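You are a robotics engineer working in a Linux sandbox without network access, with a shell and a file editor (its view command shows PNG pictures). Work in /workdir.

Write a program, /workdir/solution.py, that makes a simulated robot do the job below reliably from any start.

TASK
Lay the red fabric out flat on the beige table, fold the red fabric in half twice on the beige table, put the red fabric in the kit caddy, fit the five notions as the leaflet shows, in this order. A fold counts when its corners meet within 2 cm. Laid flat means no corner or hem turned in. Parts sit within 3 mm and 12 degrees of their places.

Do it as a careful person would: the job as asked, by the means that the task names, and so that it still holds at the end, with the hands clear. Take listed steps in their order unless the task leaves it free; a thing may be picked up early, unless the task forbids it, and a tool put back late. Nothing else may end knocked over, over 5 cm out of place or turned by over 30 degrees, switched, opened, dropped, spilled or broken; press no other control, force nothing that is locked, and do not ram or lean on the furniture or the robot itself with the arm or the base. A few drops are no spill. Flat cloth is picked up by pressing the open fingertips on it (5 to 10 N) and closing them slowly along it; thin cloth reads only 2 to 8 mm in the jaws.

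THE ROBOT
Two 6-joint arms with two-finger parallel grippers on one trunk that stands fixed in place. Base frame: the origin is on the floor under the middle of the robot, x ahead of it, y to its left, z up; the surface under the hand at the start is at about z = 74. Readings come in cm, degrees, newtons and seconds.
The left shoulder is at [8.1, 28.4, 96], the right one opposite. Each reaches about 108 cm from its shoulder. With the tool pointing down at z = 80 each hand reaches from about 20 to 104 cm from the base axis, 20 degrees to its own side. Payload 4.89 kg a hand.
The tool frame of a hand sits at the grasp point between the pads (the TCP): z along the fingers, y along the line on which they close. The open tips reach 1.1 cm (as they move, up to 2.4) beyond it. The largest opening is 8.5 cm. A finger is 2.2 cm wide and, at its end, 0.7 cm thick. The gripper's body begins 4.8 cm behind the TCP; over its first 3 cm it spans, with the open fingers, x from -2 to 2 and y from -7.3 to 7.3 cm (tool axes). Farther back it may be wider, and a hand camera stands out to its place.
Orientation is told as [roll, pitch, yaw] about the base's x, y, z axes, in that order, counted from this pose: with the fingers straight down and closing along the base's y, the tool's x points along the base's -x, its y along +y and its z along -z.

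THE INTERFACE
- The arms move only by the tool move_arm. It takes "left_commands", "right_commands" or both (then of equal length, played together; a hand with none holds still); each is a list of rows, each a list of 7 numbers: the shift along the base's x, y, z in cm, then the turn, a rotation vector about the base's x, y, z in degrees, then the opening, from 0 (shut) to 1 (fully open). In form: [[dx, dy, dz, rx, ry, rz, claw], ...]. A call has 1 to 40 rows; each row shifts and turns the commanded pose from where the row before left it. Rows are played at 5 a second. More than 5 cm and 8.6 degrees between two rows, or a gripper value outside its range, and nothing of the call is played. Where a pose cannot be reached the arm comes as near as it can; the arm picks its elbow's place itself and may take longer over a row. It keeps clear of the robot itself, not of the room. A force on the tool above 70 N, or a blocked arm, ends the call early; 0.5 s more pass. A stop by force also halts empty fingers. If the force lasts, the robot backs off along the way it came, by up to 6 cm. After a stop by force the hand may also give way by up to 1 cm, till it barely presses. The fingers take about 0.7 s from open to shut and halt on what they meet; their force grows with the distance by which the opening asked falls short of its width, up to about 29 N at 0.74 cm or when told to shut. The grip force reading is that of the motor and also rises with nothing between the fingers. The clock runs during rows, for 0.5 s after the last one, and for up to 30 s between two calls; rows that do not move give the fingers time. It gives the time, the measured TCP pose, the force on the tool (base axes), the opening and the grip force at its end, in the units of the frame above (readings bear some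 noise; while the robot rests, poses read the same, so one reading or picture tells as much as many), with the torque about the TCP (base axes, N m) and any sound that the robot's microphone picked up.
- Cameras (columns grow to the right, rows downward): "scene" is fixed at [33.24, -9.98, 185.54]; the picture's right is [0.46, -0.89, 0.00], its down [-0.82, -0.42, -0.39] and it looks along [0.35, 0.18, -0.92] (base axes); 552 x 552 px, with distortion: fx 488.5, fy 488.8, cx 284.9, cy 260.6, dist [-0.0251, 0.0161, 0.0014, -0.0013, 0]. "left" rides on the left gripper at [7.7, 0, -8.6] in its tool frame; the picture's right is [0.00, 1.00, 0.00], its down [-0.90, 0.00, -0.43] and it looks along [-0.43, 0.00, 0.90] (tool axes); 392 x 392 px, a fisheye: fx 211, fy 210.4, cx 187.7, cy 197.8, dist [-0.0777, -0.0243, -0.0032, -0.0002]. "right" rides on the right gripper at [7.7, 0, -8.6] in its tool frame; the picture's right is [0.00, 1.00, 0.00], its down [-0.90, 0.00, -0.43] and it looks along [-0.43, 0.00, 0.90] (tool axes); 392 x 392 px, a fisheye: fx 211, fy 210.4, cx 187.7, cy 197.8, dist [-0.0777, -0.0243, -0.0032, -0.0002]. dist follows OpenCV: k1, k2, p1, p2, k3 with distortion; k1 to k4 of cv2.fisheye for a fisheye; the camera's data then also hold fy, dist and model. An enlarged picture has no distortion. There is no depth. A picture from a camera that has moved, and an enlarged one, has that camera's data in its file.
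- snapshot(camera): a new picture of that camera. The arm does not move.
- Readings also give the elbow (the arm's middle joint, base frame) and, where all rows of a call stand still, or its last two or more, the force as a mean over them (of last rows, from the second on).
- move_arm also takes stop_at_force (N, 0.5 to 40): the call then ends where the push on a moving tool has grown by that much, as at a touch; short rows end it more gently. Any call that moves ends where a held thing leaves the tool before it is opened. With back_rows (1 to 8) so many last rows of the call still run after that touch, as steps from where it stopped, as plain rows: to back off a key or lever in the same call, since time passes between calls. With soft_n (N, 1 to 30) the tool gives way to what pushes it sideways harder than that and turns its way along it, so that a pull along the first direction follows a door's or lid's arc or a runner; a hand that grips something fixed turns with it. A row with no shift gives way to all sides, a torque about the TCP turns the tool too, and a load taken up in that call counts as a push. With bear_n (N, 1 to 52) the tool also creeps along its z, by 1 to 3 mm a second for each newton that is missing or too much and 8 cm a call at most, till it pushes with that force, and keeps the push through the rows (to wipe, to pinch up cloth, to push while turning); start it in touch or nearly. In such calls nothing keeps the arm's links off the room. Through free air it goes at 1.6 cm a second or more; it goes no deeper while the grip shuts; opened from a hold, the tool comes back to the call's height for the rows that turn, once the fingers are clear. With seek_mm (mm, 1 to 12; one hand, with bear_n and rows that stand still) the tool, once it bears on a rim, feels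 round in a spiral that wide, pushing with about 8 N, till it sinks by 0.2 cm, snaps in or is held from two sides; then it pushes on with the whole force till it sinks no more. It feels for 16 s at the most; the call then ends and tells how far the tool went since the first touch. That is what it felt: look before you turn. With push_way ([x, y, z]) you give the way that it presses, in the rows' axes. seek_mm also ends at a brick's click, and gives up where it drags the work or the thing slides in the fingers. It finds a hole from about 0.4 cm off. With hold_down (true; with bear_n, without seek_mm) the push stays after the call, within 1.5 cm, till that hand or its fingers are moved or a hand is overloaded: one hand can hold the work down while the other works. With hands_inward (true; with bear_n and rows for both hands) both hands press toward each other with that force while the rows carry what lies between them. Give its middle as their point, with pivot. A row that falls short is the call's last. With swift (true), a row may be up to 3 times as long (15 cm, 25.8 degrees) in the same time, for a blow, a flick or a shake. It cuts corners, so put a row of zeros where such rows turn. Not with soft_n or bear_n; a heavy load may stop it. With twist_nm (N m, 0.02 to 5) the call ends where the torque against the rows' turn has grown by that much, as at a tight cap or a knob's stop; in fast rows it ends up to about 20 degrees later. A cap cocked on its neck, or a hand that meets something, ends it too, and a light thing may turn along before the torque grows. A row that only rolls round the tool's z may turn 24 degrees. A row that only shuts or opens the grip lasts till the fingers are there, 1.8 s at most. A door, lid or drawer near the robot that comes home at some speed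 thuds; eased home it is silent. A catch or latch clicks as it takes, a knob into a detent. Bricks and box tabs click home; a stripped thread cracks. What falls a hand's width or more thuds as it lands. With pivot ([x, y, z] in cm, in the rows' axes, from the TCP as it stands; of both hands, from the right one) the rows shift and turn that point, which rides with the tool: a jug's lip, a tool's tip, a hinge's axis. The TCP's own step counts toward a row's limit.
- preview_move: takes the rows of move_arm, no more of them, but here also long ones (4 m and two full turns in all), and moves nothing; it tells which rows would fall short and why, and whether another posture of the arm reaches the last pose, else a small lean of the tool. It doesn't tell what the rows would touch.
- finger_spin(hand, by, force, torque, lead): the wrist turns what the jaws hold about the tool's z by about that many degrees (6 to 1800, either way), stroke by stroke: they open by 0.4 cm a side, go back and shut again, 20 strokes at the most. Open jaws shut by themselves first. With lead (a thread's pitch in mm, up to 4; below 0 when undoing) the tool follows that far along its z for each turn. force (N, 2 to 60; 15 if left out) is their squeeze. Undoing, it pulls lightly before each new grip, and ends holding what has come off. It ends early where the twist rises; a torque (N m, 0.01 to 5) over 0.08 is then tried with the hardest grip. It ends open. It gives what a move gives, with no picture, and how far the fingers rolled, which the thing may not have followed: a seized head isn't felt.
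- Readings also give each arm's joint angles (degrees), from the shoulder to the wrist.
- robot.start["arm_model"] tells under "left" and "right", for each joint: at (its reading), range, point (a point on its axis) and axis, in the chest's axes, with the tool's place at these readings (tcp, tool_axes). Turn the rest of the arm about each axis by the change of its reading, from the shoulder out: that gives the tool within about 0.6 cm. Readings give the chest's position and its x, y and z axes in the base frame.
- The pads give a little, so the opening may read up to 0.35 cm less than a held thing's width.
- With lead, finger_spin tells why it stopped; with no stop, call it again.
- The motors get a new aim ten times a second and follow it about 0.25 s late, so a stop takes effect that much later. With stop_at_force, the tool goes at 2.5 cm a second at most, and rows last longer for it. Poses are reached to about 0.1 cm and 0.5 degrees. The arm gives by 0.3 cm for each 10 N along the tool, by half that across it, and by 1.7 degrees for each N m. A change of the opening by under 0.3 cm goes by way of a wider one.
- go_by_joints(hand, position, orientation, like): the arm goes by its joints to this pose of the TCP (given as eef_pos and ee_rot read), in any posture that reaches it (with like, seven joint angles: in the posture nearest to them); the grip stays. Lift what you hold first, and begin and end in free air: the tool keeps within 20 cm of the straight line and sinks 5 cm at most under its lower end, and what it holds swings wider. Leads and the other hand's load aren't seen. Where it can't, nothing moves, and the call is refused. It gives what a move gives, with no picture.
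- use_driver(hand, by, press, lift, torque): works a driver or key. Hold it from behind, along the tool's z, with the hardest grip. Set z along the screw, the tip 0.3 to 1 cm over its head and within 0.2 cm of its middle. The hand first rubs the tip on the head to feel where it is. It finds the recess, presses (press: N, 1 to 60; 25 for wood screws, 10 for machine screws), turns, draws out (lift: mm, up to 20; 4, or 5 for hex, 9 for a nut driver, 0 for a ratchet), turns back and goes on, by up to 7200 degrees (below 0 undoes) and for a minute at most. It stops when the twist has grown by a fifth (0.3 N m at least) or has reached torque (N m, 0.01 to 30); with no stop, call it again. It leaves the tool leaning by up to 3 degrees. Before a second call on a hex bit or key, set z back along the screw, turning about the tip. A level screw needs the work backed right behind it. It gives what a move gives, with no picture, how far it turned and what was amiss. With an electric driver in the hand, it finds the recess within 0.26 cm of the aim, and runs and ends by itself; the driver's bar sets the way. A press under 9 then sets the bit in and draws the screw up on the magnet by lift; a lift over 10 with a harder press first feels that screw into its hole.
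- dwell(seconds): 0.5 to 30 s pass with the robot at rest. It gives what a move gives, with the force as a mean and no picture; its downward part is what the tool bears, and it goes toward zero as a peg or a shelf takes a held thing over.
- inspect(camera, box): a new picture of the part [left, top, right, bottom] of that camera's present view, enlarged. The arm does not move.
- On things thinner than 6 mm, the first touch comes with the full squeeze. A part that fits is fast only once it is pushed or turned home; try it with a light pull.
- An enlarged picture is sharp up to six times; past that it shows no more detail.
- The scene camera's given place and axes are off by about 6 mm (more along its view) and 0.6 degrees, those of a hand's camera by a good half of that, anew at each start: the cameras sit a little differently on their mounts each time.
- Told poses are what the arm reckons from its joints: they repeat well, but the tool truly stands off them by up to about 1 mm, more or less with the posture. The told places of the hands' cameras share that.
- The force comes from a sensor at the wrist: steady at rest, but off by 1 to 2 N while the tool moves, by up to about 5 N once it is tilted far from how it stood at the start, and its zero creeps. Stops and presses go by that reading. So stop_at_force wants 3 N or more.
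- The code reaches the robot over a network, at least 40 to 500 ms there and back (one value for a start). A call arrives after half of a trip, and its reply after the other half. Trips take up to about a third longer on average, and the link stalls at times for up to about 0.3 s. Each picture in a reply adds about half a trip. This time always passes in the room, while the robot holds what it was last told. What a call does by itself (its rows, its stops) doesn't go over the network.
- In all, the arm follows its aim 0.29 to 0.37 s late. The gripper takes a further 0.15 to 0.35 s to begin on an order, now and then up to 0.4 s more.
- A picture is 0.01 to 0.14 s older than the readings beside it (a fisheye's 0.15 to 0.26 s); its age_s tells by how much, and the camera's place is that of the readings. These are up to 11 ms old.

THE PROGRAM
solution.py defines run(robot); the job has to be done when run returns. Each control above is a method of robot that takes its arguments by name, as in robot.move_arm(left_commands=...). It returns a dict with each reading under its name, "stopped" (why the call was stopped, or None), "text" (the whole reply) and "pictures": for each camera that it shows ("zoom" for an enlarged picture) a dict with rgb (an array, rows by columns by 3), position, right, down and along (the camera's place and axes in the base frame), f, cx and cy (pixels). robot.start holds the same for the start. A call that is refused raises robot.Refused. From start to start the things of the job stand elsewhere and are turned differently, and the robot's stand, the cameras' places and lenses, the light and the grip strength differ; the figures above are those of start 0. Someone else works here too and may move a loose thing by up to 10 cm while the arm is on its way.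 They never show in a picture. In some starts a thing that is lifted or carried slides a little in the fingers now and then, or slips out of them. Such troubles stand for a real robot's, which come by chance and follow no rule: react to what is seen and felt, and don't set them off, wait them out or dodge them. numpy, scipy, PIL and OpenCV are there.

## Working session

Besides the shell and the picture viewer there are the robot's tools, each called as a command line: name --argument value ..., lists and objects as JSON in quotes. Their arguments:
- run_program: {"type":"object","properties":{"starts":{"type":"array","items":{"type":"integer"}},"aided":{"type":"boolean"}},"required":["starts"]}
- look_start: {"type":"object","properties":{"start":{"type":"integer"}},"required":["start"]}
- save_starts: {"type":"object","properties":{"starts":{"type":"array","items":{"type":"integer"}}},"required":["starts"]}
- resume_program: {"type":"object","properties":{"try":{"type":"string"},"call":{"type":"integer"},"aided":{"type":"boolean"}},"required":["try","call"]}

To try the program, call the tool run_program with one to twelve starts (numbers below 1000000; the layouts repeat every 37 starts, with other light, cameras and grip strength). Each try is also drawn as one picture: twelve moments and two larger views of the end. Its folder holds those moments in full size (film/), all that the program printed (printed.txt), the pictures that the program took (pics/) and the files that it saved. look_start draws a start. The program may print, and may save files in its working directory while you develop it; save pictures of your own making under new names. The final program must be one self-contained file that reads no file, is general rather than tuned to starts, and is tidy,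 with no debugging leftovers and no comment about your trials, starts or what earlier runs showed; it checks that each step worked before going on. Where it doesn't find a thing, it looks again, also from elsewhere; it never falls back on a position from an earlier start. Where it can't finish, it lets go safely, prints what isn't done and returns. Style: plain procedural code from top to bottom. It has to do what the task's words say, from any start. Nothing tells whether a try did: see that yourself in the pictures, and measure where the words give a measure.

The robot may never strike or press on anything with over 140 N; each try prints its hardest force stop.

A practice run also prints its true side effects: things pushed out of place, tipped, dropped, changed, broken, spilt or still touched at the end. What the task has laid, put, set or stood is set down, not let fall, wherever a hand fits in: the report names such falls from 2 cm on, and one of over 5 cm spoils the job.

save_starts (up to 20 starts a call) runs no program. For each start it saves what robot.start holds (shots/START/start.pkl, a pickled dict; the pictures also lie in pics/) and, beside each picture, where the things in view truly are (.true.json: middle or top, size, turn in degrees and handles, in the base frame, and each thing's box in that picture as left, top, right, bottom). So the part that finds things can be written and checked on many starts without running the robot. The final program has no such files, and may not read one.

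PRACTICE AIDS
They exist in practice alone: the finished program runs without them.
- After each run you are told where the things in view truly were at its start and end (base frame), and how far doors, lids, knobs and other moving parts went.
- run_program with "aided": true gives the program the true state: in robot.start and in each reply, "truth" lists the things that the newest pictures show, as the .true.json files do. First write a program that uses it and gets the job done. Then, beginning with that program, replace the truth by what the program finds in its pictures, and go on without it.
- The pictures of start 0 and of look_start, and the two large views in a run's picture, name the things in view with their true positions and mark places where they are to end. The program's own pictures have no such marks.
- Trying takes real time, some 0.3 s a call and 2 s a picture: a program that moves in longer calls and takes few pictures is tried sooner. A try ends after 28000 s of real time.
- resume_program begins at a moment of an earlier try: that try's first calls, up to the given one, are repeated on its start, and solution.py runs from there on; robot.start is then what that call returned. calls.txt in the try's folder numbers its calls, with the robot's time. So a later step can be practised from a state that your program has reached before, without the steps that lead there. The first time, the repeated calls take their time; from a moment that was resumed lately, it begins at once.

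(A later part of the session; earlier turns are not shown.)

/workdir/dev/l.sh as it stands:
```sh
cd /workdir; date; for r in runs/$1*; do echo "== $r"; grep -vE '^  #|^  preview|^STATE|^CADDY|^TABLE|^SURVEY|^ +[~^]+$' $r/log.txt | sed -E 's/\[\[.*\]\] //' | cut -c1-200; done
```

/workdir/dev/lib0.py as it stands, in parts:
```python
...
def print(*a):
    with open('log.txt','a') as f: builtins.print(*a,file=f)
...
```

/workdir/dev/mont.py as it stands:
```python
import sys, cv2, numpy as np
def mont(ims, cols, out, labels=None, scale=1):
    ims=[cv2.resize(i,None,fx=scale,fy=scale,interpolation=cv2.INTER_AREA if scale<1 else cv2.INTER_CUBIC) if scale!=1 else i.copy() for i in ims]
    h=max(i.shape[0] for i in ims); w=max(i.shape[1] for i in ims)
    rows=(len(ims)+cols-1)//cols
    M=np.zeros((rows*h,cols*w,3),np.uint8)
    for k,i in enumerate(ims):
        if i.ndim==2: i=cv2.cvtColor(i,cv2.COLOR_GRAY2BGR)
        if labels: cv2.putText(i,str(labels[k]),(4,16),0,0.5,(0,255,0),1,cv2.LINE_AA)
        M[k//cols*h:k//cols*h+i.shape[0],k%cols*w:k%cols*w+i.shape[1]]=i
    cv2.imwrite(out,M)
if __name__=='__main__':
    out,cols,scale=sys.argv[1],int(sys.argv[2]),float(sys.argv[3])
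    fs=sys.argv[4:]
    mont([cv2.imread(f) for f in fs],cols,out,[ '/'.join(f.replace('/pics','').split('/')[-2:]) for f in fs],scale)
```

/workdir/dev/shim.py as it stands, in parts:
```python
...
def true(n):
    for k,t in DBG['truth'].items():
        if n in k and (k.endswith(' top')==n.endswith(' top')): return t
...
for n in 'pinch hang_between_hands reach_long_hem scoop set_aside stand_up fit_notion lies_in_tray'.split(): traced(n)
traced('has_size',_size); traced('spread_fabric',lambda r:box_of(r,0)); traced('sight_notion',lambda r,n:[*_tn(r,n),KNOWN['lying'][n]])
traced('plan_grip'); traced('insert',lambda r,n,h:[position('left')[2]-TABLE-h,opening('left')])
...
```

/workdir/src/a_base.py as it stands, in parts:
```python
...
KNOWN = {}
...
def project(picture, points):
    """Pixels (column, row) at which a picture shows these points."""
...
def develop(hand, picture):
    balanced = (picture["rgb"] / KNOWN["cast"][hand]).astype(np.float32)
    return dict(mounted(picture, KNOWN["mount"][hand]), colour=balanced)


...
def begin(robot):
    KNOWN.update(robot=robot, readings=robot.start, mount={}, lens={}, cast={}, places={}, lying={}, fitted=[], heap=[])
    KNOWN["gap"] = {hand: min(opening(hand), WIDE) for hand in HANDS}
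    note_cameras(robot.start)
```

```bash
cd /workdir && bash dev/l.sh 033 | grep -v "plan_grip\|TRUE\|fit_notion #" | sed -E 's/^> //; s/sight_notion/S/' | cut -c1-150
```

```text
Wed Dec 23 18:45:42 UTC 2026
== runs/033_start11
find_caddy #24 t22 -> None [-10.46, -0.17, -0.11]
S #72 t73 chalk liner -> [[64.06, 13.46, 76.04], 0.0] [[-0.04, -0.14, -0.96], 0, None]
set_aside #84 t98 chalk liner 5.0 -> None 
get_ready #84 t98 -> None None
S #90 t104 tape measure -> [[62.86, 61.58, 75.92], 0.0] [[0.16, -0.12, 0.82], 0, None]
insert #97 t126 tape measure 3.21 -> True [1.15, 5.0]
find_caddy #109 t140 -> None [-10.48, -0.16, -0.2]
S #115 t146 pincushion -> [[51.17, 26.87, 78.34], 0.12] [[0.07, -0.13, 2.04], 0, None]
insert #126 t173 pincushion 3.3 -> True [1.09, 4.72]
find_caddy #138 t187 -> None [-10.45, -0.13, -0.25]
S #144 t193 chalk liner -> [[57.62, 28.7, 75.87], 0.3] [[0.12, -0.1, -1.43], 0, None]
S #150 t196 thimble -> [[50.62, 37.67, 75.21], 0.17] [[0.12, -0.13, -0.19], 0, None]
set_aside #161 t217 thimble 2.83 -> None 
S #167 t222 chalk liner -> [[57.57, 28.68, 75.98], 0.3] [[0.07, -0.12, -1.32], 0, None]
S #173 t226 thimble -> [[53.64, 36.92, 75.3], 0.3] [[0.04, -0.18, -0.1], 0, None]
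set_aside #183 t244 thimble 2.83 -> None 
S #189 t250 chalk liner -> [[57.57, 28.69, 75.96], 0.3] [[0.07, -0.11, -1.34], 0, None]
S #195 t254 thimble -> [[53.61, 36.88, 75.26], 0.3] [[0.11, -0.12, -0.14], 0, None]
set_aside #204 t271 thimble 2.83 -> None 
S #210 t277 chalk liner -> [[57.58, 28.7, 75.94], 0.3] [[0.08, -0.1, -1.36], 0, None]
S #216 t280 thimble -> [[53.57, 36.78, 75.32], 0.3] [[0.07, -0.12, -0.08], 0, None]
set_aside #227 t300 thimble 2.83 -> None 
S #233 t306 chalk liner -> [[57.59, 28.71, 75.92], 0.3] [[0.09, -0.09, -1.38], 0, None]
S #239 t310 thimble -> [[53.6, 36.86, 75.34], 0.29] [[0.1, -0.14, -0.06], 0, None]
set_aside #248 t327 thimble 2.83 -> None 
S #254 t333 chalk liner -> [[57.59, 28.69, 75.94], 0.3] [[0.09, -0.11, -1.36], 0, None]
S #260 t337 thimble -> [[53.52, 36.8, 75.29], 0.3] [[0.02, -0.2, -0.11], 0, None]
set_aside #272 t358 thimble 2.83 -> None 
S #278 t363 chalk liner -> [[57.58, 28.68, 75.95], 0.3] [[0.08, -0.12, -1.35], 0, None]
S #284 t367 thimble -> [[53.61, 36.73, 75.37], 0.3] [[0.01, -0.17, -0.03], 0, None]
set_aside #294 t386 thimble 2.83 -> None 
S #300 t391 chalk liner -> [[57.58, 28.69, 75.97], 0.3] [[0.08, -0.11, -1.33], 0, None]
S #306 t395 thimble -> [[53.56, 36.8, 75.3], 0.3] [[0.06, -0.1, -0.1], 0, None]
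set_aside #318 t417 thimble 2.83 -> None 
Traceback (most recent call last):
  File "solution.py", line 1385, in guarded
    try: return f(*a)
  File "solution.py", line 1364, in g
    r=f(*a,**k); more=''
  File "solution.py", line 701, in fit_notion
    hang = take_notion(name)
  File "solution.py", line 678, in take_notion
    raise RuntimeError(f"the {name} couldn't be picked up")
RuntimeError: the chalk liner couldn't be picked up

S #326 t425 glue pen -> [[63.61, 54.51, 76.33], 0.01] [[0.01, -0.19, -1.27], 0, None]
insert #334 t447 glue pen 5.78 -> True [1.43, 1.94]
find_caddy #346 t460 -> None [-10.45, -0.12, -0.27]
S #352 t466 thimble -> [[53.55, 36.82, 75.28], 0.3] [[0.05, -0.18, -0.12], 0, None]
insert #362 t493 thimble 2.83 -> True [2.25, 1.76]
find_caddy #374 t507 -> None [-10.44, -0.13, -0.25]
real 524.0 sim 509.8
== runs/033_start13
find_caddy #24 t27 -> None [-10.65, 0.04, -0.01]
S #72 t90 tape measure -> [[45.03, 13.63, 75.98], 0.18] [[-0.07, 0.13, 0.68], 5, None]
set_aside #81 t110 tape measure 3.21 -> None 
get_ready #81 t110 -> None None
S #87 t117 tape measure -> [[45.36, 20.24, 76.03], 0.3] [[-0.14, 0.04, 0.63], 0, None]
S #93 t122 thimble -> [[48.04, 30.83, 75.3], 0.3] [[-0.16, 0.03, -0.1], 0, None]
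set_aside #104 t144 thimble 2.83 -> None 
S #110 t151 tape measure -> [[45.34, 20.26, 76.02], 0.3] [[-0.16, 0.06, 0.62], 0, None]
S #116 t156 thimble -> [[47.27, 30.16, 75.27], 0.29] [[-0.13, 0.06, -0.13], 0, None]
set_aside #125 t176 thimble 2.83 -> None 
S #131 t182 tape measure -> [[45.36, 20.27, 75.97], 0.3] [[-0.14, 0.07, 0.57], 0, None]
S #137 t188 thimble -> [[47.34, 30.1, 75.3], 0.3] [[-0.16, 0.0, -0.1], 0, None]
set_aside #146 t208 thimble 2.83 -> None 
S #152 t215 tape measure -> [[45.35, 20.25, 75.94], 0.3] [[-0.15, 0.05, 0.54], 0, None]
S #158 t220 thimble -> [[47.35, 30.0, 75.26], 0.29] [[-0.15, -0.0, -0.14], 0, None]
set_aside #167 t240 thimble 2.83 -> None 
S #173 t247 tape measure -> [[45.36, 20.24, 76.01], 0.3] [[-0.14, 0.04, 0.61], 0, None]
S #179 t252 thimble -> [[47.34, 30.11, 75.31], 0.29] [[-0.16, 0.01, -0.09], 0, None]
set_aside #188 t273 thimble 2.83 -> None 
S #194 t279 tape measure -> [[45.36, 20.25, 75.95], 0.3] [[-0.14, 0.05, 0.55], 0, None]
S #200 t284 thimble -> [[47.38, 29.98, 75.26], 0.29] [[-0.12, 0.08, -0.14], 0, None]
set_aside #212 t309 thimble 2.83 -> None 
S #218 t316 tape measure -> [[45.37, 20.25, 75.99], 0.3] [[-0.13, 0.05, 0.59], 0, None]
S #224 t321 thimble -> [[47.42, 30.0, 75.27], 0.29] [[-0.18, 0.0, -0.13], 0, None]
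set_aside #235 t344 thimble 2.83 -> None 
S #241 t351 tape measure -> [[45.34, 20.26, 76.0], 0.3] [[-0.16, 0.06, 0.6], 0, None]
S #247 t356 thimble -> [[47.4, 30.0, 75.29], 0.29] [[-0.2, 0.0, -0.11], 0, None]
set_aside #258 t379 thimble 2.83 -> None 
Traceback (most recent call last):
  File "solution.py", line 1385, in guarded
    try: return f(*a)
  File "solution.py", line 1364, in g
    r=f(*a,**k); more=''
  File "solution.py", line 701, in fit_notion
    hang = take_notion(name)
  File "solution.py", line 678, in take_notion
    raise RuntimeError(f"the {name} couldn't be picked up")
RuntimeError: the tape measure couldn't be picked up

S #266 t390 pincushion -> [[47.06, 37.11, 78.38], 0.29] [[-0.14, 0.01, 2.08], 0, None]
S #272 t395 thimble -> [[47.39, 29.87, 75.22], 0.29] [[-0.11, 0.07, -0.18], 0, None]
set_aside #283 t417 thimble 2.83 -> None 
S #289 t424 pincushion -> [[47.05, 37.11, 78.37], 0.29] [[-0.15, 0.01, 2.07], 0, None]
S #295 t430 thimble -> [[47.31, 30.01, 75.28], 0.29] [[-0.19, 0.01, -0.12], 0, None]
set_aside #304 t452 thimble 2.83 -> None 
S #310 t458 pincushion -> [[47.1, 37.1, 78.35], 0.29] [[-0.1, 0.0, 2.05], 0, None]
S #316 t464 thimble -> [[47.32, 30.19, 75.28], 0.3] [[-0.18, -0.01, -0.12], 0, None]
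set_aside #325 t484 thimble 2.83 -> None 
S #331 t491 pincushion -> [[47.07, 37.1, 78.36], 0.29] [[-0.13, -0.0, 2.06], 0, None]
S #337 t497 thimble -> [[47.36, 30.13, 75.28], 0.3] [[-0.14, 0.03, -0.12], 0, None]
set_aside #347 t519 thimble 2.83 -> None 
S #353 t526 pincushion -> [[47.07, 37.11, 78.35], 0.29] [[-0.13, 0.01, 2.05], 0, None]
S #359 t531 thimble -> [[47.34, 29.93, 75.31], 0.29] [[-0.16, 0.03, -0.09], 0, None]
set_aside #369 t552 thimble 2.83 -> None 
S #375 t559 pincushion -> [[47.08, 37.1, 78.35], 0.29] [[-0.12, -0.0, 2.05], 0, None]
S #381 t565 thimble -> [[47.35, 30.14, 75.31], 0.29] [[-0.15, 0.04, -0.09], 0, None]
set_aside #390 t586 thimble 2.83 -> None 
S #396 t592 pincushion -> [[47.04, 37.11, 78.39], 0.29] [[-0.16, 0.01, 2.09], 0, None]
S #402 t598 thimble -> [[47.34, 30.06, 75.34], 0.29] [[-0.16, 0.06, -0.06], 0, None]
set_aside #413 t622 thimble 2.83 -> None 
S #419 t629 pincushion -> [[47.04, 37.11, 78.38], 0.29] [[-0.16, 0.01, 2.08], 0, None]
S #425 t634 thimble -> [[47.39, 30.15, 75.27], 0.3] [[-0.11, 0.05, -0.13], 0, None]
set_aside #437 t658 thimble 2.83 -> None 
Traceback (most recent call last):
  File "solution.py", line 1385, in guarded
    try: return f(*a)
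  File "solution.py", line 1364, in g
    r=f(*a,**k); more=''
  File "solution.py", line 701, in fit_notion
    hang = take_notion(name)
  File "solution.py", line 678, in take_notion
    raise RuntimeError(f"the {name} couldn't be picked up")
RuntimeError: the pincushion couldn't be picked up

S #445 t668 chalk liner -> [[58.1, 53.48, 76.06], 0.0] [[-0.2, -0.02, -0.94], 0, None]
insert #456 t696 chalk liner 5.0 -> True [1.11, 1.48]
find_caddy #468 t712 -> None [-10.64, 0.06, 0.03]
S #474 t719 glue pen -> [[40.48, 33.49, 76.35], 0.15] [[-0.02, -0.01, -1.55], 0, None]
S #480 t724 pincushion -> [[47.04, 37.11, 78.39], 0.29] [[-0.16, 0.01, 2.09], 0, None]
set_aside #492 t751 pincushion 3.3 -> None 
S #498 t758 glue pen -> [[40.46, 33.53, 76.39], 0.15] [[-0.04, 0.03, -1.51], 0, None]
S #504 t763 pincushion -> [[45.47, 38.21, 78.31], 0.29] [[-0.13, 0.01, 2.01], 0, None]
set_aside #513 t786 pincushion 3.3 -> None 
S #519 t792 glue pen -> [[40.47, 33.53, 76.4], 0.15] [[-0.03, 0.03, -1.5], 0, None]
S #525 t798 pincushion -> [[45.36, 38.09, 78.34], 0.29] [[-0.14, -0.01, 2.04], 0, None]
set_aside #537 t825 pincushion 3.3 -> None 
S #543 t832 glue pen -> [[40.47, 33.5, 76.33], 0.15] [[-0.03, 0.0, -1.57], 0, None]
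S #549 t837 pincushion -> [[45.43, 38.12, 78.32], 0.29] [[-0.07, 0.02, 2.02], 0, None]
set_aside #558 t860 pincushion 3.3 -> None 
S #564 t867 glue pen -> [[40.49, 33.52, 76.33], 0.15] [[-0.01, 0.02, -1.57], 0, None]
S #570 t872 pincushion -> [[45.4, 38.11, 78.42], 0.29] [[-0.2, 0.01, 2.12], 0, None]
set_aside #579 t895 pincushion 3.3 -> None 
S #585 t902 glue pen -> [[40.48, 33.52, 76.34], 0.15] [[-0.02, 0.02, -1.56], 0, None]
S #591 t908 pincushion -> [[45.44, 38.07, 78.34], 0.29] [[-0.16, -0.03, 2.04], 0, None]
set_aside #601 t932 pincushion 3.3 -> None 
S #607 t939 glue pen -> [[40.46, 33.51, 76.42], 0.16] [[-0.04, 0.01, -1.48], 0, None]
S #613 t944 pincushion -> [[45.37, 38.14, 78.33], 0.29] [[-0.13, 0.04, 2.03], 0, None]
set_aside #623 t969 pincushion 3.3 -> None 
S #629 t976 glue pen -> [[40.46, 33.5, 76.36], 0.15] [[-0.04, 0.0, -1.54], 0, None]
S #635 t981 pincushion -> [[45.43, 38.09, 78.35], 0.29] [[-0.17, -0.01, 2.05], 0, None]
set_aside #644 t1003 pincushion 3.3 -> None 
Traceback (most recent call last):
  File "solution.py", line 1385, in guarded
    try: return f(*a)
  File "solution.py", line 1364, in g
    r=f(*a,**k); more=''
  File "solution.py", line 701, in fit_notion
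    hang = take_notion(name)
  File "solution.py", line 678, in take_notion
    raise RuntimeError(f"the {name} couldn't be picked up")
RuntimeError: the glue pen couldn't be picked up

S #652 t1013 thimble -> [[47.3, 29.94, 75.29], 0.29] [[-0.1, 0.04, -0.11], 0, None]
S #658 t1018 pincushion -> [[45.36, 38.07, 78.39], 0.29] [[-0.14, -0.03, 2.09], 0, None]
set_aside #667 t1042 pincushion 3.3 -> None 
S #673 t1048 thimble -> [[47.3, 29.96, 75.21], 0.29] [[-0.1, 0.06, -0.19], 0, None]
S #679 t1053 pincushion -> [[45.34, 38.06, 78.37], 0.29] [[-0.16, -0.04, 2.07], 0, None]
set_aside #690 t1079 pincushion 3.3 -> None 
S #696 t1085 thimble -> [[47.29, 29.95, 75.25], 0.29] [[-0.11, 0.05, -0.15], 0, None]
S #702 t1090 pincushion -> [[45.37, 38.14, 78.36], 0.29] [[-0.13, 0.04, 2.06], 0, None]
set_aside #714 t1118 pincushion 3.3 -> None 
S #720 t1125 thimble -> [[47.29, 29.95, 75.3], 0.29] [[-0.11, 0.05, -0.1], 0, None]
S #726 t1130 pincushion -> [[45.39, 38.15, 78.38], 0.29] [[-0.11, 0.05, 2.08], 0, None]
set_aside #735 t1153 pincushion 3.3 -> None 
S #741 t1160 thimble -> [[47.3, 29.97, 75.26], 0.29] [[-0.1, 0.07, -0.14], 0, None]
S #747 t1164 pincushion -> [[45.42, 38.18, 78.36], 0.29] [[-0.08, -0.02, 2.06], 0, None]
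set_aside #756 t1188 pincushion 3.3 -> None 
S #762 t1195 thimble -> [[47.28, 29.94, 75.33], 0.29] [[-0.12, 0.04, -0.07], 0, None]
S #768 t1200 pincushion -> [[45.41, 37.99, 78.37], 0.29] [[-0.09, -0.01, 2.07], 0, None]
set_aside #777 t1222 pincushion 3.3 -> None 
S #783 t1229 thimble -> [[47.27, 29.94, 75.3], 0.3] [[-0.13, 0.04, -0.1], 0, None]
S #789 t1234 pincushion -> [[45.41, 38.03, 78.37], 0.29] [[-0.09, 0.03, 2.07], 0, None]
set_aside #801 t1261 pincushion 3.3 -> None 
S #807 t1268 thimble -> [[47.31, 29.94, 75.26], 0.3] [[-0.09, 0.04, -0.14], 0, None]
S #813 t1273 pincushion -> [[45.42, 38.15, 78.34], 0.29] [[-0.08, 0.05, 2.04], 0, None]
set_aside #822 t1297 pincushion 3.3 -> None 
Traceback (most recent call last):
  File "solution.py", line 1385, in guarded
    try: return f(*a)
  File "solution.py", line 1364, in g
    r=f(*a,**k); more=''
  File "solution.py", line 701, in fit_notion
    hang = take_notion(name)
  File "solution.py", line 678, in take_notion
    raise RuntimeError(f"the {name} couldn't be picked up")
RuntimeError: the thimble couldn't be picked up

real 1283.07 sim 1302.3
== runs/033_start19
find_caddy #24 t20 -> None [-10.64, 0.04, -0.01]
S #72 t70 tape measure -> [[59.38, 1.33, 76.06], 0.0] [[-0.12, 0.03, 0.96], 0, None]
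set_aside #82 t90 tape measure 3.21 -> None 
get_ready #82 t90 -> None None
S #88 t96 tape measure -> [[50.35, 15.14, 76.14], 0.29] [[-0.15, 0.04, 0.74], 0, None]
S #94 t99 thimble -> [[44.25, 18.95, 75.27], 0.07] [[-0.15, 0.05, -0.03], 13, None]
set_aside #105 t124 thimble 2.83 -> None 
S #111 t129 tape measure -> [[50.37, 15.13, 76.07], 0.3] [[-0.13, 0.03, 0.67], 0, None]
S #117 t133 thimble -> [[52.43, 22.95, 75.34], 0.29] [[-0.17, 0.05, -0.06], 0, None]
S #126 t143 thimble -> [[52.44, 22.96, 75.32], 0.29] [[-0.16, 0.06, -0.08], 0, None]
S #135 t152 thimble -> [[52.46, 22.95, 75.26], 0.3] [[-0.14, 0.05, -0.14], 0, None]
S #144 t161 thimble -> [[52.45, 22.96, 75.34], 0.29] [[-0.15, 0.06, -0.06], 0, None]
S #153 t170 thimble -> [[52.46, 22.97, 75.26], 0.3] [[-0.14, 0.07, -0.14], 0, None]
S #162 t179 thimble -> [[52.42, 22.98, 75.33], 0.3] [[-0.18, 0.08, -0.07], 0, None]
set_aside #172 t200 thimble 2.83 -> None 
S #178 t206 tape measure -> [[50.33, 15.14, 76.11], 0.3] [[-0.17, 0.04, 0.71], 0, None]
S #184 t209 thimble -> [[52.38, 23.11, 75.34], 0.29] [[-0.12, 0.01, -0.06], 0, None]
S #191 t216 thimble -> None -
S #197 t220 thimble -> [[54.0, 30.5, 75.35], 0.29] [[-0.1, 0.0, -0.05], 0, None]
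set_aside #209 t240 thimble 2.83 -> None 
S #215 t246 tape measure -> [[50.36, 15.16, 76.03], 0.29] [[-0.14, 0.06, 0.63], 0, None]
S #221 t249 glue pen -> [[47.52, 25.44, 76.23], 0.3] [[-0.18, 0.04, -1.67], 0, None]
set_aside #230 t265 glue pen 5.78 -> None 
S #236 t271 tape measure -> [[50.35, 15.14, 76.04], 0.3] [[-0.15, 0.04, 0.64], 0, None]
S #242 t274 glue pen -> [[48.41, 25.13, 76.24], 0.3] [[-0.19, 0.03, -1.66], 0, None]
set_aside #253 t292 glue pen 5.78 -> None 
S #259 t298 tape measure -> [[50.37, 15.14, 76.03], 0.3] [[-0.13, 0.04, 0.63], 0, None]
S #265 t301 glue pen -> [[48.37, 24.97, 76.22], 0.3] [[-0.13, 0.07, -1.68], 0, None]
set_aside #277 t321 glue pen 5.78 -> None 
S #283 t326 tape measure -> [[50.36, 15.12, 76.03], 0.3] [[-0.14, 0.02, 0.63], 0, None]
S #289 t330 glue pen -> [[48.46, 25.0, 76.2], 0.3] [[-0.14, 0.1, -1.7], 0, None]
set_aside #298 t347 glue pen 5.78 -> None 
S #304 t353 tape measure -> [[50.34, 15.14, 76.05], 0.29] [[-0.16, 0.04, 0.65], 0, None]
S #310 t356 glue pen -> [[48.45, 25.0, 76.21], 0.3] [[-0.15, 0.0, -1.69], 0, None]
set_aside #320 t374 glue pen 5.78 -> None 
Traceback (most recent call last):
  File "solution.py", line 1385, in guarded
    try: return f(*a)
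  File "solution.py", line 1364, in g
    r=f(*a,**k); more=''
  File "solution.py", line 701, in fit_notion
    hang = take_notion(name)
  File "solution.py", line 678, in take_notion
    raise RuntimeError(f"the {name} couldn't be picked up")
RuntimeError: the tape measure couldn't be picked up

S #328 t383 pincushion -> [[53.33, 44.72, 78.07], 0.0] [[-0.17, 0.02, 2.07], 0, None]
< truncated lines 252-362 >
...2 t75 chalk liner -> [[52.72, 0.92, 76.08], 0.0] [[-0.18, 0.02, -0.92], 0, None]
set_aside #84 t100 chalk liner 5.0 -> None 
get_ready #84 t100 -> None None
S #90 t106 tape measure -> [[50.72, 30.85, 76.1], 0.3] [[-0.08, 0.05, 0.7], 0, None]
S #96 t110 chalk liner -> [[48.48, 25.17, 75.91], 0.3] [[-0.12, 0.07, -1.39], 0, None]
set_aside #108 t135 chalk liner 5.0 -> None 
S #114 t140 tape measure -> [[50.69, 30.83, 76.05], 0.3] [[-0.11, 0.03, 0.65], 0, None]
S #120 t144 glue pen -> [[50.34, 43.51, 75.47], 0.04] [[0.04, -1.09, 0.47], 90, 103.69]
stand_up #134 t170 glue pen 4.79 -> None 
S #140 t175 glue pen -> [[59.23, 53.29, 76.46], 0.0] [[-0.17, 0.09, -1.14], 0, None]
set_aside #149 t192 glue pen 5.78 -> None 
S #155 t198 tape measure -> [[50.72, 30.84, 76.02], 0.3] [[-0.08, 0.04, 0.62], 0, None]
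S #161 t203 pincushion -> [[50.73, 17.9, 78.36], 0.29] [[-0.07, 0.0, 2.06], 0, None]
set_aside #170 t223 pincushion 3.3 -> None 
S #176 t229 tape measure -> [[50.73, 30.82, 76.0], 0.3] [[-0.07, 0.02, 0.6], 0, None]
S #182 t234 pincushion -> [[50.43, 17.15, 78.33], 0.3] [[-0.07, 0.05, 2.03], 0, None]
set_aside #194 t256 pincushion 3.3 -> None 
S #200 t262 tape measure -> [[50.73, 30.83, 76.01], 0.3] [[-0.07, 0.03, 0.61], 0, None]
S #206 t267 pincushion -> [[50.48, 17.03, 78.35], 0.3] [[-0.02, 0.03, 2.05], 0, None]
set_aside #215 t286 pincushion 3.3 -> None 
S #221 t292 tape measure -> [[50.71, 30.83, 76.01], 0.3] [[-0.09, 0.03, 0.61], 0, None]
S #227 t297 pincushion -> [[50.47, 16.95, 78.36], 0.3] [[-0.03, 0.05, 2.06], 0, None]
set_aside #236 t316 pincushion 3.3 -> None 
S #242 t321 tape measure -> [[50.72, 30.83, 76.02], 0.3] [[-0.08, 0.03, 0.62], 0, None]
S #248 t326 pincushion -> [[50.48, 17.02, 78.34], 0.3] [[-0.02, 0.02, 2.04], 0, None]
set_aside #260 t349 pincushion 3.3 -> None 
S #266 t354 tape measure -> [[50.71, 30.83, 76.04], 0.3] [[-0.09, 0.03, 0.64], 0, None]
S #272 t359 pincushion -> [[50.41, 17.02, 78.37], 0.3] [[-0.09, 0.02, 2.07], 0, None]
set_aside #281 t378 pincushion 3.3 -> None 
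Traceback (most recent call last):
  File "solution.py", line 1385, in guarded
    try: return f(*a)
  File "solution.py", line 1364, in g
    r=f(*a,**k); more=''
  File "solution.py", line 701, in fit_notion
    hang = take_notion(name)
  File "solution.py", line 678, in take_notion
    raise RuntimeError(f"the {name} couldn't be picked up")
RuntimeError: the tape measure couldn't be picked up

S #289 t387 pincushion -> [[50.44, 16.99, 78.36], 0.3] [[-0.06, -0.01, 2.06], 0, None]
S #295 t391 tape measure -> [[50.71, 30.84, 76.07], 0.3] [[-0.09, 0.04, 0.67], 0, None]
set_aside #307 t412 tape measure 3.21 -> None 
S #313 t418 pincushion -> [[50.47, 17.01, 78.32], 0.3] [[-0.03, 0.01, 2.02], 0, None]
S #319 t421 tape measure -> [[50.57, 31.24, 76.03], 0.3] [[-0.13, 0.04, 0.63], 0, None]
set_aside #328 t440 tape measure 3.21 -> None 
S #334 t446 pincushion -> [[50.42, 17.0, 78.39], 0.3] [[-0.08, -0.0, 2.09], 0, None]
S #340 t450 tape measure -> [[50.48, 31.21, 76.02], 0.3] [[-0.12, 0.01, 0.62], 0, None]
set_aside #349 t468 tape measure 3.21 -> None 
S #355 t474 pincushion -> [[50.5, 17.04, 78.24], 0.3] [[-0.0, 0.04, 1.94], 0, None]
S #361 t477 tape measure -> [[50.46, 31.11, 76.02], 0.3] [[-0.04, 0.01, 0.62], 0, None]
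set_aside #372 t498 tape measure 3.21 -> None 
S #378 t504 pincushion -> [[50.44, 17.02, 78.34], 0.3] [[-0.06, 0.02, 2.04], 0, None]
S #384 t507 tape measure -> [[50.46, 31.07, 76.05], 0.3] [[-0.14, 0.07, 0.65], 0, None]
set_aside #393 t525 tape measure 3.21 -> None 
S #399 t531 pincushion -> [[50.45, 17.01, 78.36], 0.3] [[-0.05, 0.01, 2.06], 0, None]
S #405 t534 tape measure -> [[50.44, 31.03, 76.05], 0.3] [[-0.06, 0.03, 0.65], 0, None]
set_aside #414 t552 tape measure 3.21 -> None 
S #420 t558 pincushion -> [[50.46, 17.02, 78.36], 0.3] [[-0.04, 0.02, 2.06], 0, None]
S #426 t562 tape measure -> [[50.52, 31.01, 76.08], 0.3] [[-0.08, 0.01, 0.68], 0, None]
set_aside #435 t579 tape measure 3.21 -> None 
S #441 t585 pincushion -> [[50.45, 17.0, 78.34], 0.3] [[-0.05, -0.0, 2.04], 0, None]
S #447 t589 tape measure -> [[50.4, 31.05, 76.03], 0.3] [[-0.1, 0.05, 0.63], 0, None]
set_aside #459 t610 tape measure 3.21 -> None 
Traceback (most recent call last):
  File "solution.py", line 1385, in guarded
    try: return f(*a)
  File "solution.py", line 1364, in g
    r=f(*a,**k); more=''
  File "solution.py", line 701, in fit_notion
    hang = take_notion(name)
  File "solution.py", line 678, in take_notion
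    raise RuntimeError(f"the {name} couldn't be picked up")
RuntimeError: the pincushion couldn't be picked up

S #467 t619 chalk liner -> [[57.43, 45.07, 76.06], 0.0] [[-0.17, 0.07, -0.94], 0, None]
S #473 t623 thimble -> [[52.3, 47.85, 74.92], 0.0] [[0.0, 0.05, -0.18], 0, None]
set_aside #482 t641 thimble 2.83 -> None 
S #488 t647 chalk liner -> [[57.43, 45.06, 76.03], 0.0] [[-0.17, 0.06, -0.97], 0, None]
insert #497 t671 chalk liner 5.0 -> True [1.08, 1.48]
find_caddy #509 t685 -> None [-10.58, -0.03, 0.17]
S #515 t691 glue pen -> [[57.43, 53.12, 76.32], 0.0] [[-0.07, 0.12, -1.28], 0, None]
insert #525 t716 glue pen 5.78 -> True [1.15, 1.96]
find_caddy #537 t730 -> None [-10.57, -0.03, 0.04]
S #543 t736 thimble -> [[53.45, 49.02, 74.93], 0.0] [[-0.05, 0.02, -0.17], 0, None]
insert #550 t760 thimble 2.83 -> True [2.17, 1.76]
find_caddy #562 t774 -> None [-10.58, -0.05, 0.03]
real 793.28 sim 777.6
== runs/033_start5
find_caddy #24 t21 -> None [-10.48, 0.15, 0.1]
Traceback (most recent call last):
  File "solution.py", line 1347, in run
    begin(spy); experiment(KNOWN['robot'])
  File "solution.py", line 1390, in experiment
    get_ready()
  File "solution.py", line 1364, in g
    r=f(*a,**k); more=''
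  File "solution.py", line 1273, in get_ready
    clear_table()
  File "solution.py", line 721, in clear_table
    find_notion(name)
  File "solution.py", line 527, in find_notion
    raise RuntimeError(f"the {name} wasn't found")
RuntimeError: the thimble wasn't found

real 186.46 sim 155.0
== runs/033_start7
find_caddy #24 t25 -> None [-10.53, 0.03, 0.0]
S #72 t86 tape measure -> [[68.91, 8.56, 76.01], 0.0] [[0.01, -0.04, 0.91], 0, None]
set_aside #82 t112 tape measure 3.21 -> None 
get_ready #82 t112 -> None None
S #88 t119 tape measure -> [[58.48, 40.03, 76.01], 0.29] [[-0.02, 0.03, 0.61], 0, None]
S #94 t124 glue pen -> [[61.5, 47.38, 75.6], 0.02] [[-0.3, -1.22, 0.6], 90, 89.95]
stand_up #108 t151 glue pen 4.79 -> None 
S #114 t156 glue pen -> [[61.17, 54.37, 76.46], 0.0] [[-0.03, 0.07, -1.14], 0, None]
set_aside #123 t175 glue pen 5.78 -> None 
S #129 t182 tape measure -> [[58.51, 40.03, 75.97], 0.3] [[0.01, 0.03, 0.57], 0, None]
S #136 t193 tape measure -> None -
S #142 t198 tape measure -> [[61.59, 39.79, 75.93], 0.29] [[-0.01, -0.01, 0.53], 0, None]
S #148 t204 thimble -> [[62.51, 34.44, 75.26], 0.29] [[0.01, 0.04, -0.14], 0, None]
set_aside #160 t226 thimble 2.83 -> None 
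S #166 t232 tape measure -> [[61.55, 39.77, 76.0], 0.3] [[-0.05, -0.03, 0.6], 0, None]
S #172 t237 thimble -> [[62.51, 31.95, 75.3], 0.29] [[0.01, 0.05, -0.1], 0, None]
set_aside #181 t260 thimble 2.83 -> None 
S #187 t266 tape measure -> [[61.55, 39.77, 76.02], 0.29] [[-0.05, -0.03, 0.62], 0, None]
S #193 t272 thimble -> [[62.52, 32.01, 75.28], 0.29] [[0.02, 0.01, -0.12], 0, None]
set_aside #202 t292 thimble 2.83 -> None 
S #208 t299 tape measure -> [[61.55, 39.78, 76.02], 0.3] [[-0.05, -0.02, 0.62], 0, None]
S #214 t304 thimble -> [[62.54, 32.05, 75.34], 0.29] [[-0.06, 0.05, -0.06], 0, None]
set_aside #226 t329 thimble 2.83 -> None 
S #232 t336 tape measure -> [[61.56, 39.78, 76.0], 0.29] [[-0.04, -0.02, 0.6], 0, None]
S #238 t341 thimble -> [[62.54, 32.23, 75.31], 0.29] [[0.04, 0.03, -0.09], 0, None]
set_aside #250 t366 thimble 2.83 -> None 
S #256 t372 tape measure -> [[61.55, 39.78, 75.97], 0.29] [[-0.05, -0.02, 0.57], 0, None]
S #262 t378 thimble -> [[62.49, 32.09, 75.28], 0.29] [[-0.01, -0.01, -0.12], 0, None]
set_aside #272 t400 thimble 2.83 -> None 
Traceback (most recent call last):
  File "solution.py", line 1385, in guarded
    try: return f(*a)
  File "solution.py", line 1364, in g
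    r=f(*a,**k); more=''
  File "solution.py", line 701, in fit_notion
    hang = take_notion(name)
  File "solution.py", line 678, in take_notion
    raise RuntimeError(f"the {name} couldn't be picked up")
RuntimeError: the tape measure couldn't be picked up

S #280 t411 pincushion -> [[59.91, 18.4, 78.31], 0.29] [[0.01, -0.0, 2.01], 0, None]
S #286 t415 chalk liner -> [[56.77, 30.72, 75.88], 0.3] [[-0.03, 0.02, -1.42], 0, None]
set_aside #295 t436 chalk liner 5.0 -> None 
S #301 t443 pincushion -> [[59.88, 18.38, 78.34], 0.3] [[-0.02, -0.02, 2.04], 0, None]
S #307 t447 chalk liner -> [[58.44, 28.09, 75.89], 0.3] [[-0.06, -0.01, -1.41], 0, None]
set_aside #318 t469 chalk liner 5.0 -> None 
S #324 t476 pincushion -> [[59.84, 18.39, 78.38], 0.3] [[-0.06, -0.01, 2.08], 0, None]
S #330 t480 chalk liner -> [[58.45, 27.98, 75.88], 0.3] [[-0.05, -0.02, -1.42], 0, None]
set_aside #339 t499 chalk liner 5.0 -> None 
S #345 t506 pincushion -> [[59.89, 18.4, 78.33], 0.3] [[-0.01, -0.0, 2.03], 0, None]
S #351 t510 chalk liner -> [[58.65, 28.01, 75.8], 0.3] [[-0.05, 0.01, -1.5], 0, None]
set_aside #360 t530 chalk liner 5.0 -> None 
S #366 t536 pincushion -> [[59.87, 18.4, 78.36], 0.3] [[-0.03, -0.0, 2.06], 0, None]
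S #372 t541 chalk liner -> [[58.48, 27.89, 75.91], 0.3] [[-0.02, -0.01, -1.39], 0, None]
set_aside #383 t562 chalk liner 5.0 -> None 
S #389 t568 pincushion -> [[59.88, 18.4, 78.33], 0.3] [[-0.02, -0.0, 2.03], 0, None]
S #395 t573 chalk liner -> [[58.6, 28.0, 75.92], 0.3] [[0.0, -0.0, -1.38], 0, None]
set_aside #405 t593 chalk liner 5.0 -> None 
S #411 t600 pincushion -> [[59.87, 18.39, 78.37], 0.3] [[-0.03, -0.01, 2.07], 0, None]
S #417 t604 chalk liner -> [[58.5, 28.06, 75.85], 0.3] [[0.0, 0.06, -1.45], 0, None]
set_aside #427 t624 chalk liner 5.0 -> None 
S #433 t631 pincushion -> [[59.88, 18.39, 78.35], 0.3] [[-0.02, -0.01, 2.05], 0, None]
S #439 t635 chalk liner -> [[58.46, 28.04, 75.9], 0.3] [[-0.04, 0.04, -1.4], 0, None]
set_aside #448 t655 chalk liner 5.0 -> None 
Traceback (most recent call last):
  File "solution.py", line 1385, in guarded
    try: return f(*a)
  File "solution.py", line 1364, in g
    r=f(*a,**k); more=''
  File "solution.py", line 701, in fit_notion
    hang = take_notion(name)
  File "solution.py", line 678, in take_notion
    raise RuntimeError(f"the {name} couldn't be picked up")
RuntimeError: the pincushion couldn't be picked up

S #456 t664 chalk liner -> [[58.5, 27.9, 75.92], 0.3] [[-0.0, -0.0, -1.38], 0, None]
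S #462 t669 thimble -> [[62.49, 32.06, 75.31], 0.29] [[-0.01, 0.06, -0.09], 0, None]
set_aside #473 t693 thimble 2.83 -> None 
S #479 t700 chalk liner -> [[58.53, 27.91, 75.92], 0.3] [[0.03, 0.01, -1.38], 0, None]
S #485 t704 thimble -> [[62.5, 32.13, 75.3], 0.29] [[-0.0, 0.03, -0.1], 0, None]
set_aside #494 t726 thimble 2.83 -> None 
S #500 t732 chalk liner -> [[58.53, 27.89, 75.83], 0.3] [[0.03, -0.01, -1.47], 0, None]
S #506 t737 thimble -> [[62.54, 31.99, 75.31], 0.29] [[0.04, -0.01, -0.09], 0, None]
set_aside #515 t758 thimble 2.83 -> None 
S #521 t764 chalk liner -> [[58.5, 27.91, 75.92], 0.3] [[0.0, 0.01, -1.38], 0, None]
S #527 t769 thimble -> [[62.46, 32.08, 75.35], 0.29] [[-0.04, -0.02, -0.05], 0, None]
set_aside #536 t790 thimble 2.83 -> None 
S #542 t797 chalk liner -> [[58.53, 27.9, 75.89], 0.3] [[0.03, 0.0, -1.41], 0, None]
S #548 t802 thimble -> [[62.49, 32.06, 75.26], 0.29] [[-0.01, -0.04, -0.14], 0, None]
set_aside #560 t826 thimble 2.83 -> None 
S #566 t832 chalk liner -> [[58.51, 27.92, 75.95], 0.3] [[0.01, 0.02, -1.35], 0, None]
S #572 t837 thimble -> [[62.52, 32.06, 75.25], 0.29] [[0.02, -0.04, -0.15], 0, None]
set_aside #581 t858 thimble 2.83 -> None 
S #587 t865 chalk liner -> [[58.54, 27.93, 75.9], 0.3] [[0.04, 0.03, -1.4], 0, None]
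S #593 t870 thimble -> [[62.56, 32.08, 75.31], 0.29] [[-0.04, -0.02, -0.09], 0, None]
set_aside #605 t894 thimble 2.83 -> None 
S #611 t901 chalk liner -> [[58.51, 27.88, 75.93], 0.3] [[0.01, -0.02, -1.37], 0, None]
S #617 t906 thimble -> [[62.52, 32.11, 75.34], 0.29] [[0.02, 0.01, -0.06], 0, None]
set_aside #627 t928 thimble 2.83 -> None 
Traceback (most recent call last):
  File "solution.py", line 1385, in guarded
    try: return f(*a)
  File "solution.py", line 1364, in g
    r=f(*a,**k); more=''
  File "solution.py", line 701, in fit_notion
    hang = take_notion(name)
  File "solution.py", line 678, in take_notion
    raise RuntimeError(f"the {name} couldn't be picked up")
RuntimeError: the chalk liner couldn't be picked up

S #635 t937 glue pen -> [[59.47, 54.08, 76.41], 0.0] [[-0.13, 0.18, -1.19], 0, None]
insert #645 t963 glue pen 5.78 -> True [1.02, 2.02]
find_caddy #657 t978 -> None [-10.46, 0.05, -0.23]
S #663 t985 thimble -> [[62.5, 32.12, 75.3], 0.29] [[-0.0, 0.02, -0.1], 0, None]
S #669 t991 chalk liner -> [[58.51, 27.9, 75.88], 0.3] [[0.01, 0.0, -1.42], 0, None]
set_aside #679 t1011 chalk liner 5.0 -> None 
S #685 t1017 thimble -> [[62.51, 32.11, 75.32], 0.29] [[0.01, 0.01, -0.08], 0, None]
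S #691 t1022 chalk liner -> [[58.48, 28.03, 75.92], 0.3] [[-0.02, 0.03, -1.38], 0, None]
set_aside #703 t1045 chalk liner 5.0 -> None 
S #709 t1052 thimble -> [[62.5, 32.12, 75.34], 0.29] [[0.0, 0.02, -0.06], 0, None]
S #715 t1057 chalk liner -> [[58.45, 27.89, 75.91], 0.3] [[-0.05, -0.01, -1.39], 0, None]
set_aside #724 t1076 chalk liner 5.0 -> None 
S #730 t1082 thimble -> [[62.5, 32.12, 75.37], 0.29] [[-0.0, 0.02, -0.03], 0, None]
S #736 t1088 chalk liner -> [[58.53, 28.0, 75.89], 0.3] [[0.03, -0.0, -1.41], 0, None]
set_aside #746 t1108 chalk liner 5.0 -> None 
S #752 t1115 thimble -> [[62.51, 32.12, 75.32], 0.29] [[0.01, 0.02, -0.08], 0, None]
S #758 t1120 chalk liner -> [[58.51, 27.96, 75.97], 0.3] [[-0.09, 0.06, -1.33], 0, None]
set_aside #767 t1139 chalk liner 5.0 -> None 
S #773 t1146 thimble -> [[62.5, 32.1, 75.33], 0.29] [[-0.0, -0.0, -0.07], 0, None]
S #779 t1151 chalk liner -> [[58.48, 27.92, 75.83], 0.3] [[-0.02, 0.02, -1.47], 0, None]
set_aside #791 t1174 chalk liner 5.0 -> None 
S #797 t1180 thimble -> [[62.51, 32.12, 75.33], 0.29] [[0.01, 0.02, -0.07], 0, None]
S #803 t1186 chalk liner -> [[58.49, 28.05, 75.88], 0.3] [[-0.01, -0.05, -1.42], 0, None]
set_aside #813 t1206 chalk liner 5.0 -> None 
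S #819 t1213 thimble -> [[62.51, 32.13, 75.31], 0.29] [[0.01, 0.03, -0.09], 0, None]
S #825 t1218 chalk liner -> [[58.56, 28.02, 75.91], 0.3] [[-0.04, 0.02, -1.39], 0, None]
set_aside #834 t1238 chalk liner 5.0 -> None 
Traceback (most recent call last):
  File "solution.py", line 1385, in guarded
    try: return f(*a)
  File "solution.py", line 1364, in g
    r=f(*a,**k); more=''
  File "solution.py", line 701, in fit_notion
    hang = take_notion(name)
  File "solution.py", line 678, in take_notion
    raise RuntimeError(f"the {name} couldn't be picked up")
RuntimeError: the thimble couldn't be picked up

real 1254.36 sim 1243.0
```

```bash
cd /workdir && grep -E '^  #(11[89]|12[0-9]|16[3-6]) ' runs/033_start19/log.txt | cut -c1-260; grep -c "thimble -> None\|pen -> None\|liner -> None\|cushion -> None\|measure -> None" runs/033*/log.txt; grep -h insert runs/033_start19/log.txt; ls runs/033_start5/pics | grep left.png | tr '\n' ' '; python3 dev/mont.py v/a.png 3 1 $(ls runs/033_start5/pics/*left.png | sed -n 3,8p)
```

```text
  #118 t=136 l11 [52.49, 22.87, 79.66] [0.1, -0.1, 60.1] F[-0.2, -1.7, 0.4] o3.15
  #119 t=137 l5 [52.48, 22.95, 77.8] [0.2, -0.1, 60.1] F[-0.1, -1.2, 0.5] o3.21 stopped in row 5 (left hand): the force on the tool changed by as much as was asked; the commanded pose now lies on the row's line, as far along as th
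  #120 t=138 l2 [52.36, 22.95, 86.04] [0.0, -0.2, 60.1] F[-0.5, -0.7, -0.9] o3.15
  #122 t=141 l10 [52.44, 16.95, 84.99] [0.3, 0.1, 0.1] F[-0.5, -0.8, 0.0] o8.49
  #125 t=143 l5 [52.45, 28.98, 85.0] [-0.1, 0.1, 0.0] F[-0.2, -0.4, -0.1] o8.49
  #127 t=146 l9 [52.49, 22.93, 79.67] [0.1, -0.1, 44.6] F[-0.2, -0.8, 0.9] o3.15
  #128 t=147 l5 [52.53, 22.94, 79.19] [0.1, -0.1, 44.6] F[-0.3, -0.3, -0.6] o3.15 stopped in row 3 (left hand): the force on the tool changed by as much as was asked; the commanded pose now lies on the row's line, as far along as th
  #129 t=148 l2 [52.36, 22.98, 85.99] [0.0, -0.1, 44.6] F[0.4, -0.8, -0.1] o3.15
  #163 t=183 l15 [52.45, 23.01, 79.58] [0.1, -0.2, 89.6] F[0.0, -0.4, 0.9] o3.24
  #164 t=185 l5 [52.4, 22.95, 77.49] [0.1, -0.2, 89.6] F[0.2, -1.0, 0.2] o3.24
  #165 t=186 l2 [52.47, 23.01, 77.08] [-0.2, 0.2, 90.1] F[-0.9, -1.3, -0.2] o3.24
  #166 t=187 l2 [52.39, 22.94, 77.18] [0.1, -0.2, 90.1] F[0.0, -0.9, 0.7] o3.24
runs/033_start11/log.txt:4
runs/033_start13/log.txt:1
runs/033_start19/log.txt:2
runs/033_start3/log.txt:3
runs/033_start5/log.txt:0
runs/033_start7/log.txt:2
> insert #338 t404 pincushion 3.3 -> True [1.14, 4.71]
000_left.png 003_left.png 059_left.png 062_left.png 065_left.png 069_left.png 072_left.png 075_left.png 079_left.png 083_left.png 086_left.png 089_left.png 093_left.png 096_left.png 100_left.png 103_left.png 106_left.png 110_left.png 113_left.png 116_left.png 120_left.png 124_left.png 127_left.png 130_left.png 134_left.png 137_left.png 141_left.png 144_left.png 147_left.png 151_left.png 154_left.png 157_left.png 161_left.png 164_left.png 167_left.png 170_left.png 174_left.png 177_left.png 180_left.png 184_left.png 187_left.png 190_left.png 193_left.png 197_left.png 
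```

View /workdir/v/a.png

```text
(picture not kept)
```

```bash
cd /workdir && cat dev/off.py && cat > dev/t3.py <<'E'
import glob,json,pickle,re,sys
exec(''.join(open(f).read() for f in sorted(glob.glob('/workdir/src/*.py'))))
def load(f):
    d=json.load(open(f[:-4]+'.json')); d={k:(np.array(v) if isinstance(v,list) else v) for k,v in d.items()}; d['rgb']=cv2.imread(f)[...,::-1].copy(); return d
if __name__=='__main__':
  for s in range(20):
    st=pickle.load(open(f'/workdir/shots/{s}/start.pkl','rb'))
    class R: start=st
    begin(R)
    out=[]
    tr=json.load(open(glob.glob(f'/workdir/shots/{s}/pics/*left*.true.json')[0])); tr=tr if isinstance(tr,list) else tr['things']
    th=[t for t in tr if 'thimble' in t['name']]
    p=develop('left',st['pictures']['left'])
    if s==5: p=develop('left',dict(st['pictures']['left'],**{k:v for k,v in load('/workdir/runs/033_start5/pics/072_left.png').items() if k in('rgb','position','right','down','along')})); th=[dict(centre=[74.1,58,75.1])]
    if th:
        c,r=project(p,th[0]['centre']).round().astype(int)
        hsv=cv2.cvtColor(cv2.GaussianBlur(p['colour'],(0,0),0.7),cv2.COLOR_RGB2HSV)[r-6:r+7,c-6:c+7].reshape(-1,3)
        top=hsv[np.argsort(-hsv[:,1])[:25]]; out=[np.percentile(top[:,0],(10,50,90)).round(),top[:,1].min().round(2),np.median(top[:,2]).round()]
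    print(s,KNOWN['cast']['left'].round(2),*out)
E
python3 dev/t3.py
```

```text
import sys,glob,pickle,os
sys.path.insert(0,'/workdir/dev')
from mont import mont
for f in sorted(glob.glob('/workdir/src/*.py')): exec(compile(open(f).read(),f,'exec'))
np.set_printoptions(precision=2,suppress=True,linewidth=200)
def ld(f):
    p=pickle.load(open(f,'rb')); p['colour']=(p['rgb']/p['cast']).astype(np.float32); p['file']=f; return p
def lds(run,tag): return [ld(f) for f in sorted(glob.glob(f'{run}/k*_{tag}.pkl'))]
def bgr(p): return np.clip((p['colour'] if isinstance(p,dict) else p)[...,::-1],0,255).astype(np.uint8).copy()
def tr(p,n):
    for k,t in p['truth'].items():
        if n in k and (k.endswith(' top')==n.endswith(' top')): return t
RUNS=sorted(glob.glob('/workdir/runs/02[34]_*'))
0 [1.1  1.01 0.89] [41. 41. 42.] 0.62 103.0
1 [1.02 1.02 0.96] [41. 43. 45.] 0.53 168.0
2 [1.07 1.02 0.91] [40. 42. 43.] 0.52 113.0
3 [1.03 1.03 0.94] [41. 41. 44.] 0.64 99.0
4 [1.05 1.01 0.94] [40. 41. 42.] 0.62 109.0
5 [1.12 1.01 0.87] [45. 45. 46.] 0.7 174.0
6 [1.02 1.01 0.97] [44. 47. 48.] 0.55 168.0
7 [1.05 1.01 0.93] [43. 44. 44.] 0.64 145.0
8 [1.01 1.02 0.97] [40. 44. 45.] 0.56 157.0
9 [1.08 1.01 0.91] [44. 47. 48.] 0.57 145.0
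10 [1.07 1.01 0.92] [41. 42. 43.] 0.67 136.0
11 [1.03 1.02 0.95] [43. 44. 45.] 0.68 118.0
12 [1.05 1.   0.95] [42. 43. 45.] 0.56 175.0
13 [1.08 1.02 0.91] [41. 43. 43.] 0.66 123.0
14 [1.1 1.  0.9] [42. 43. 46.] 0.6 165.0
15 [1.01 1.01 0.97] [43. 45. 46.] 0.58 161.0
16 [1.07 1.01 0.92] [42. 43. 45.] 0.67 98.0
17 [1.09 1.01 0.9 ] [40. 41. 43.] 0.66 114.0
18 [1.06 1.   0.94] [40. 44. 44.] 0.6 116.0
19 [1.01 1.02 0.97] [41. 42. 43.] 0.59 74.0
```

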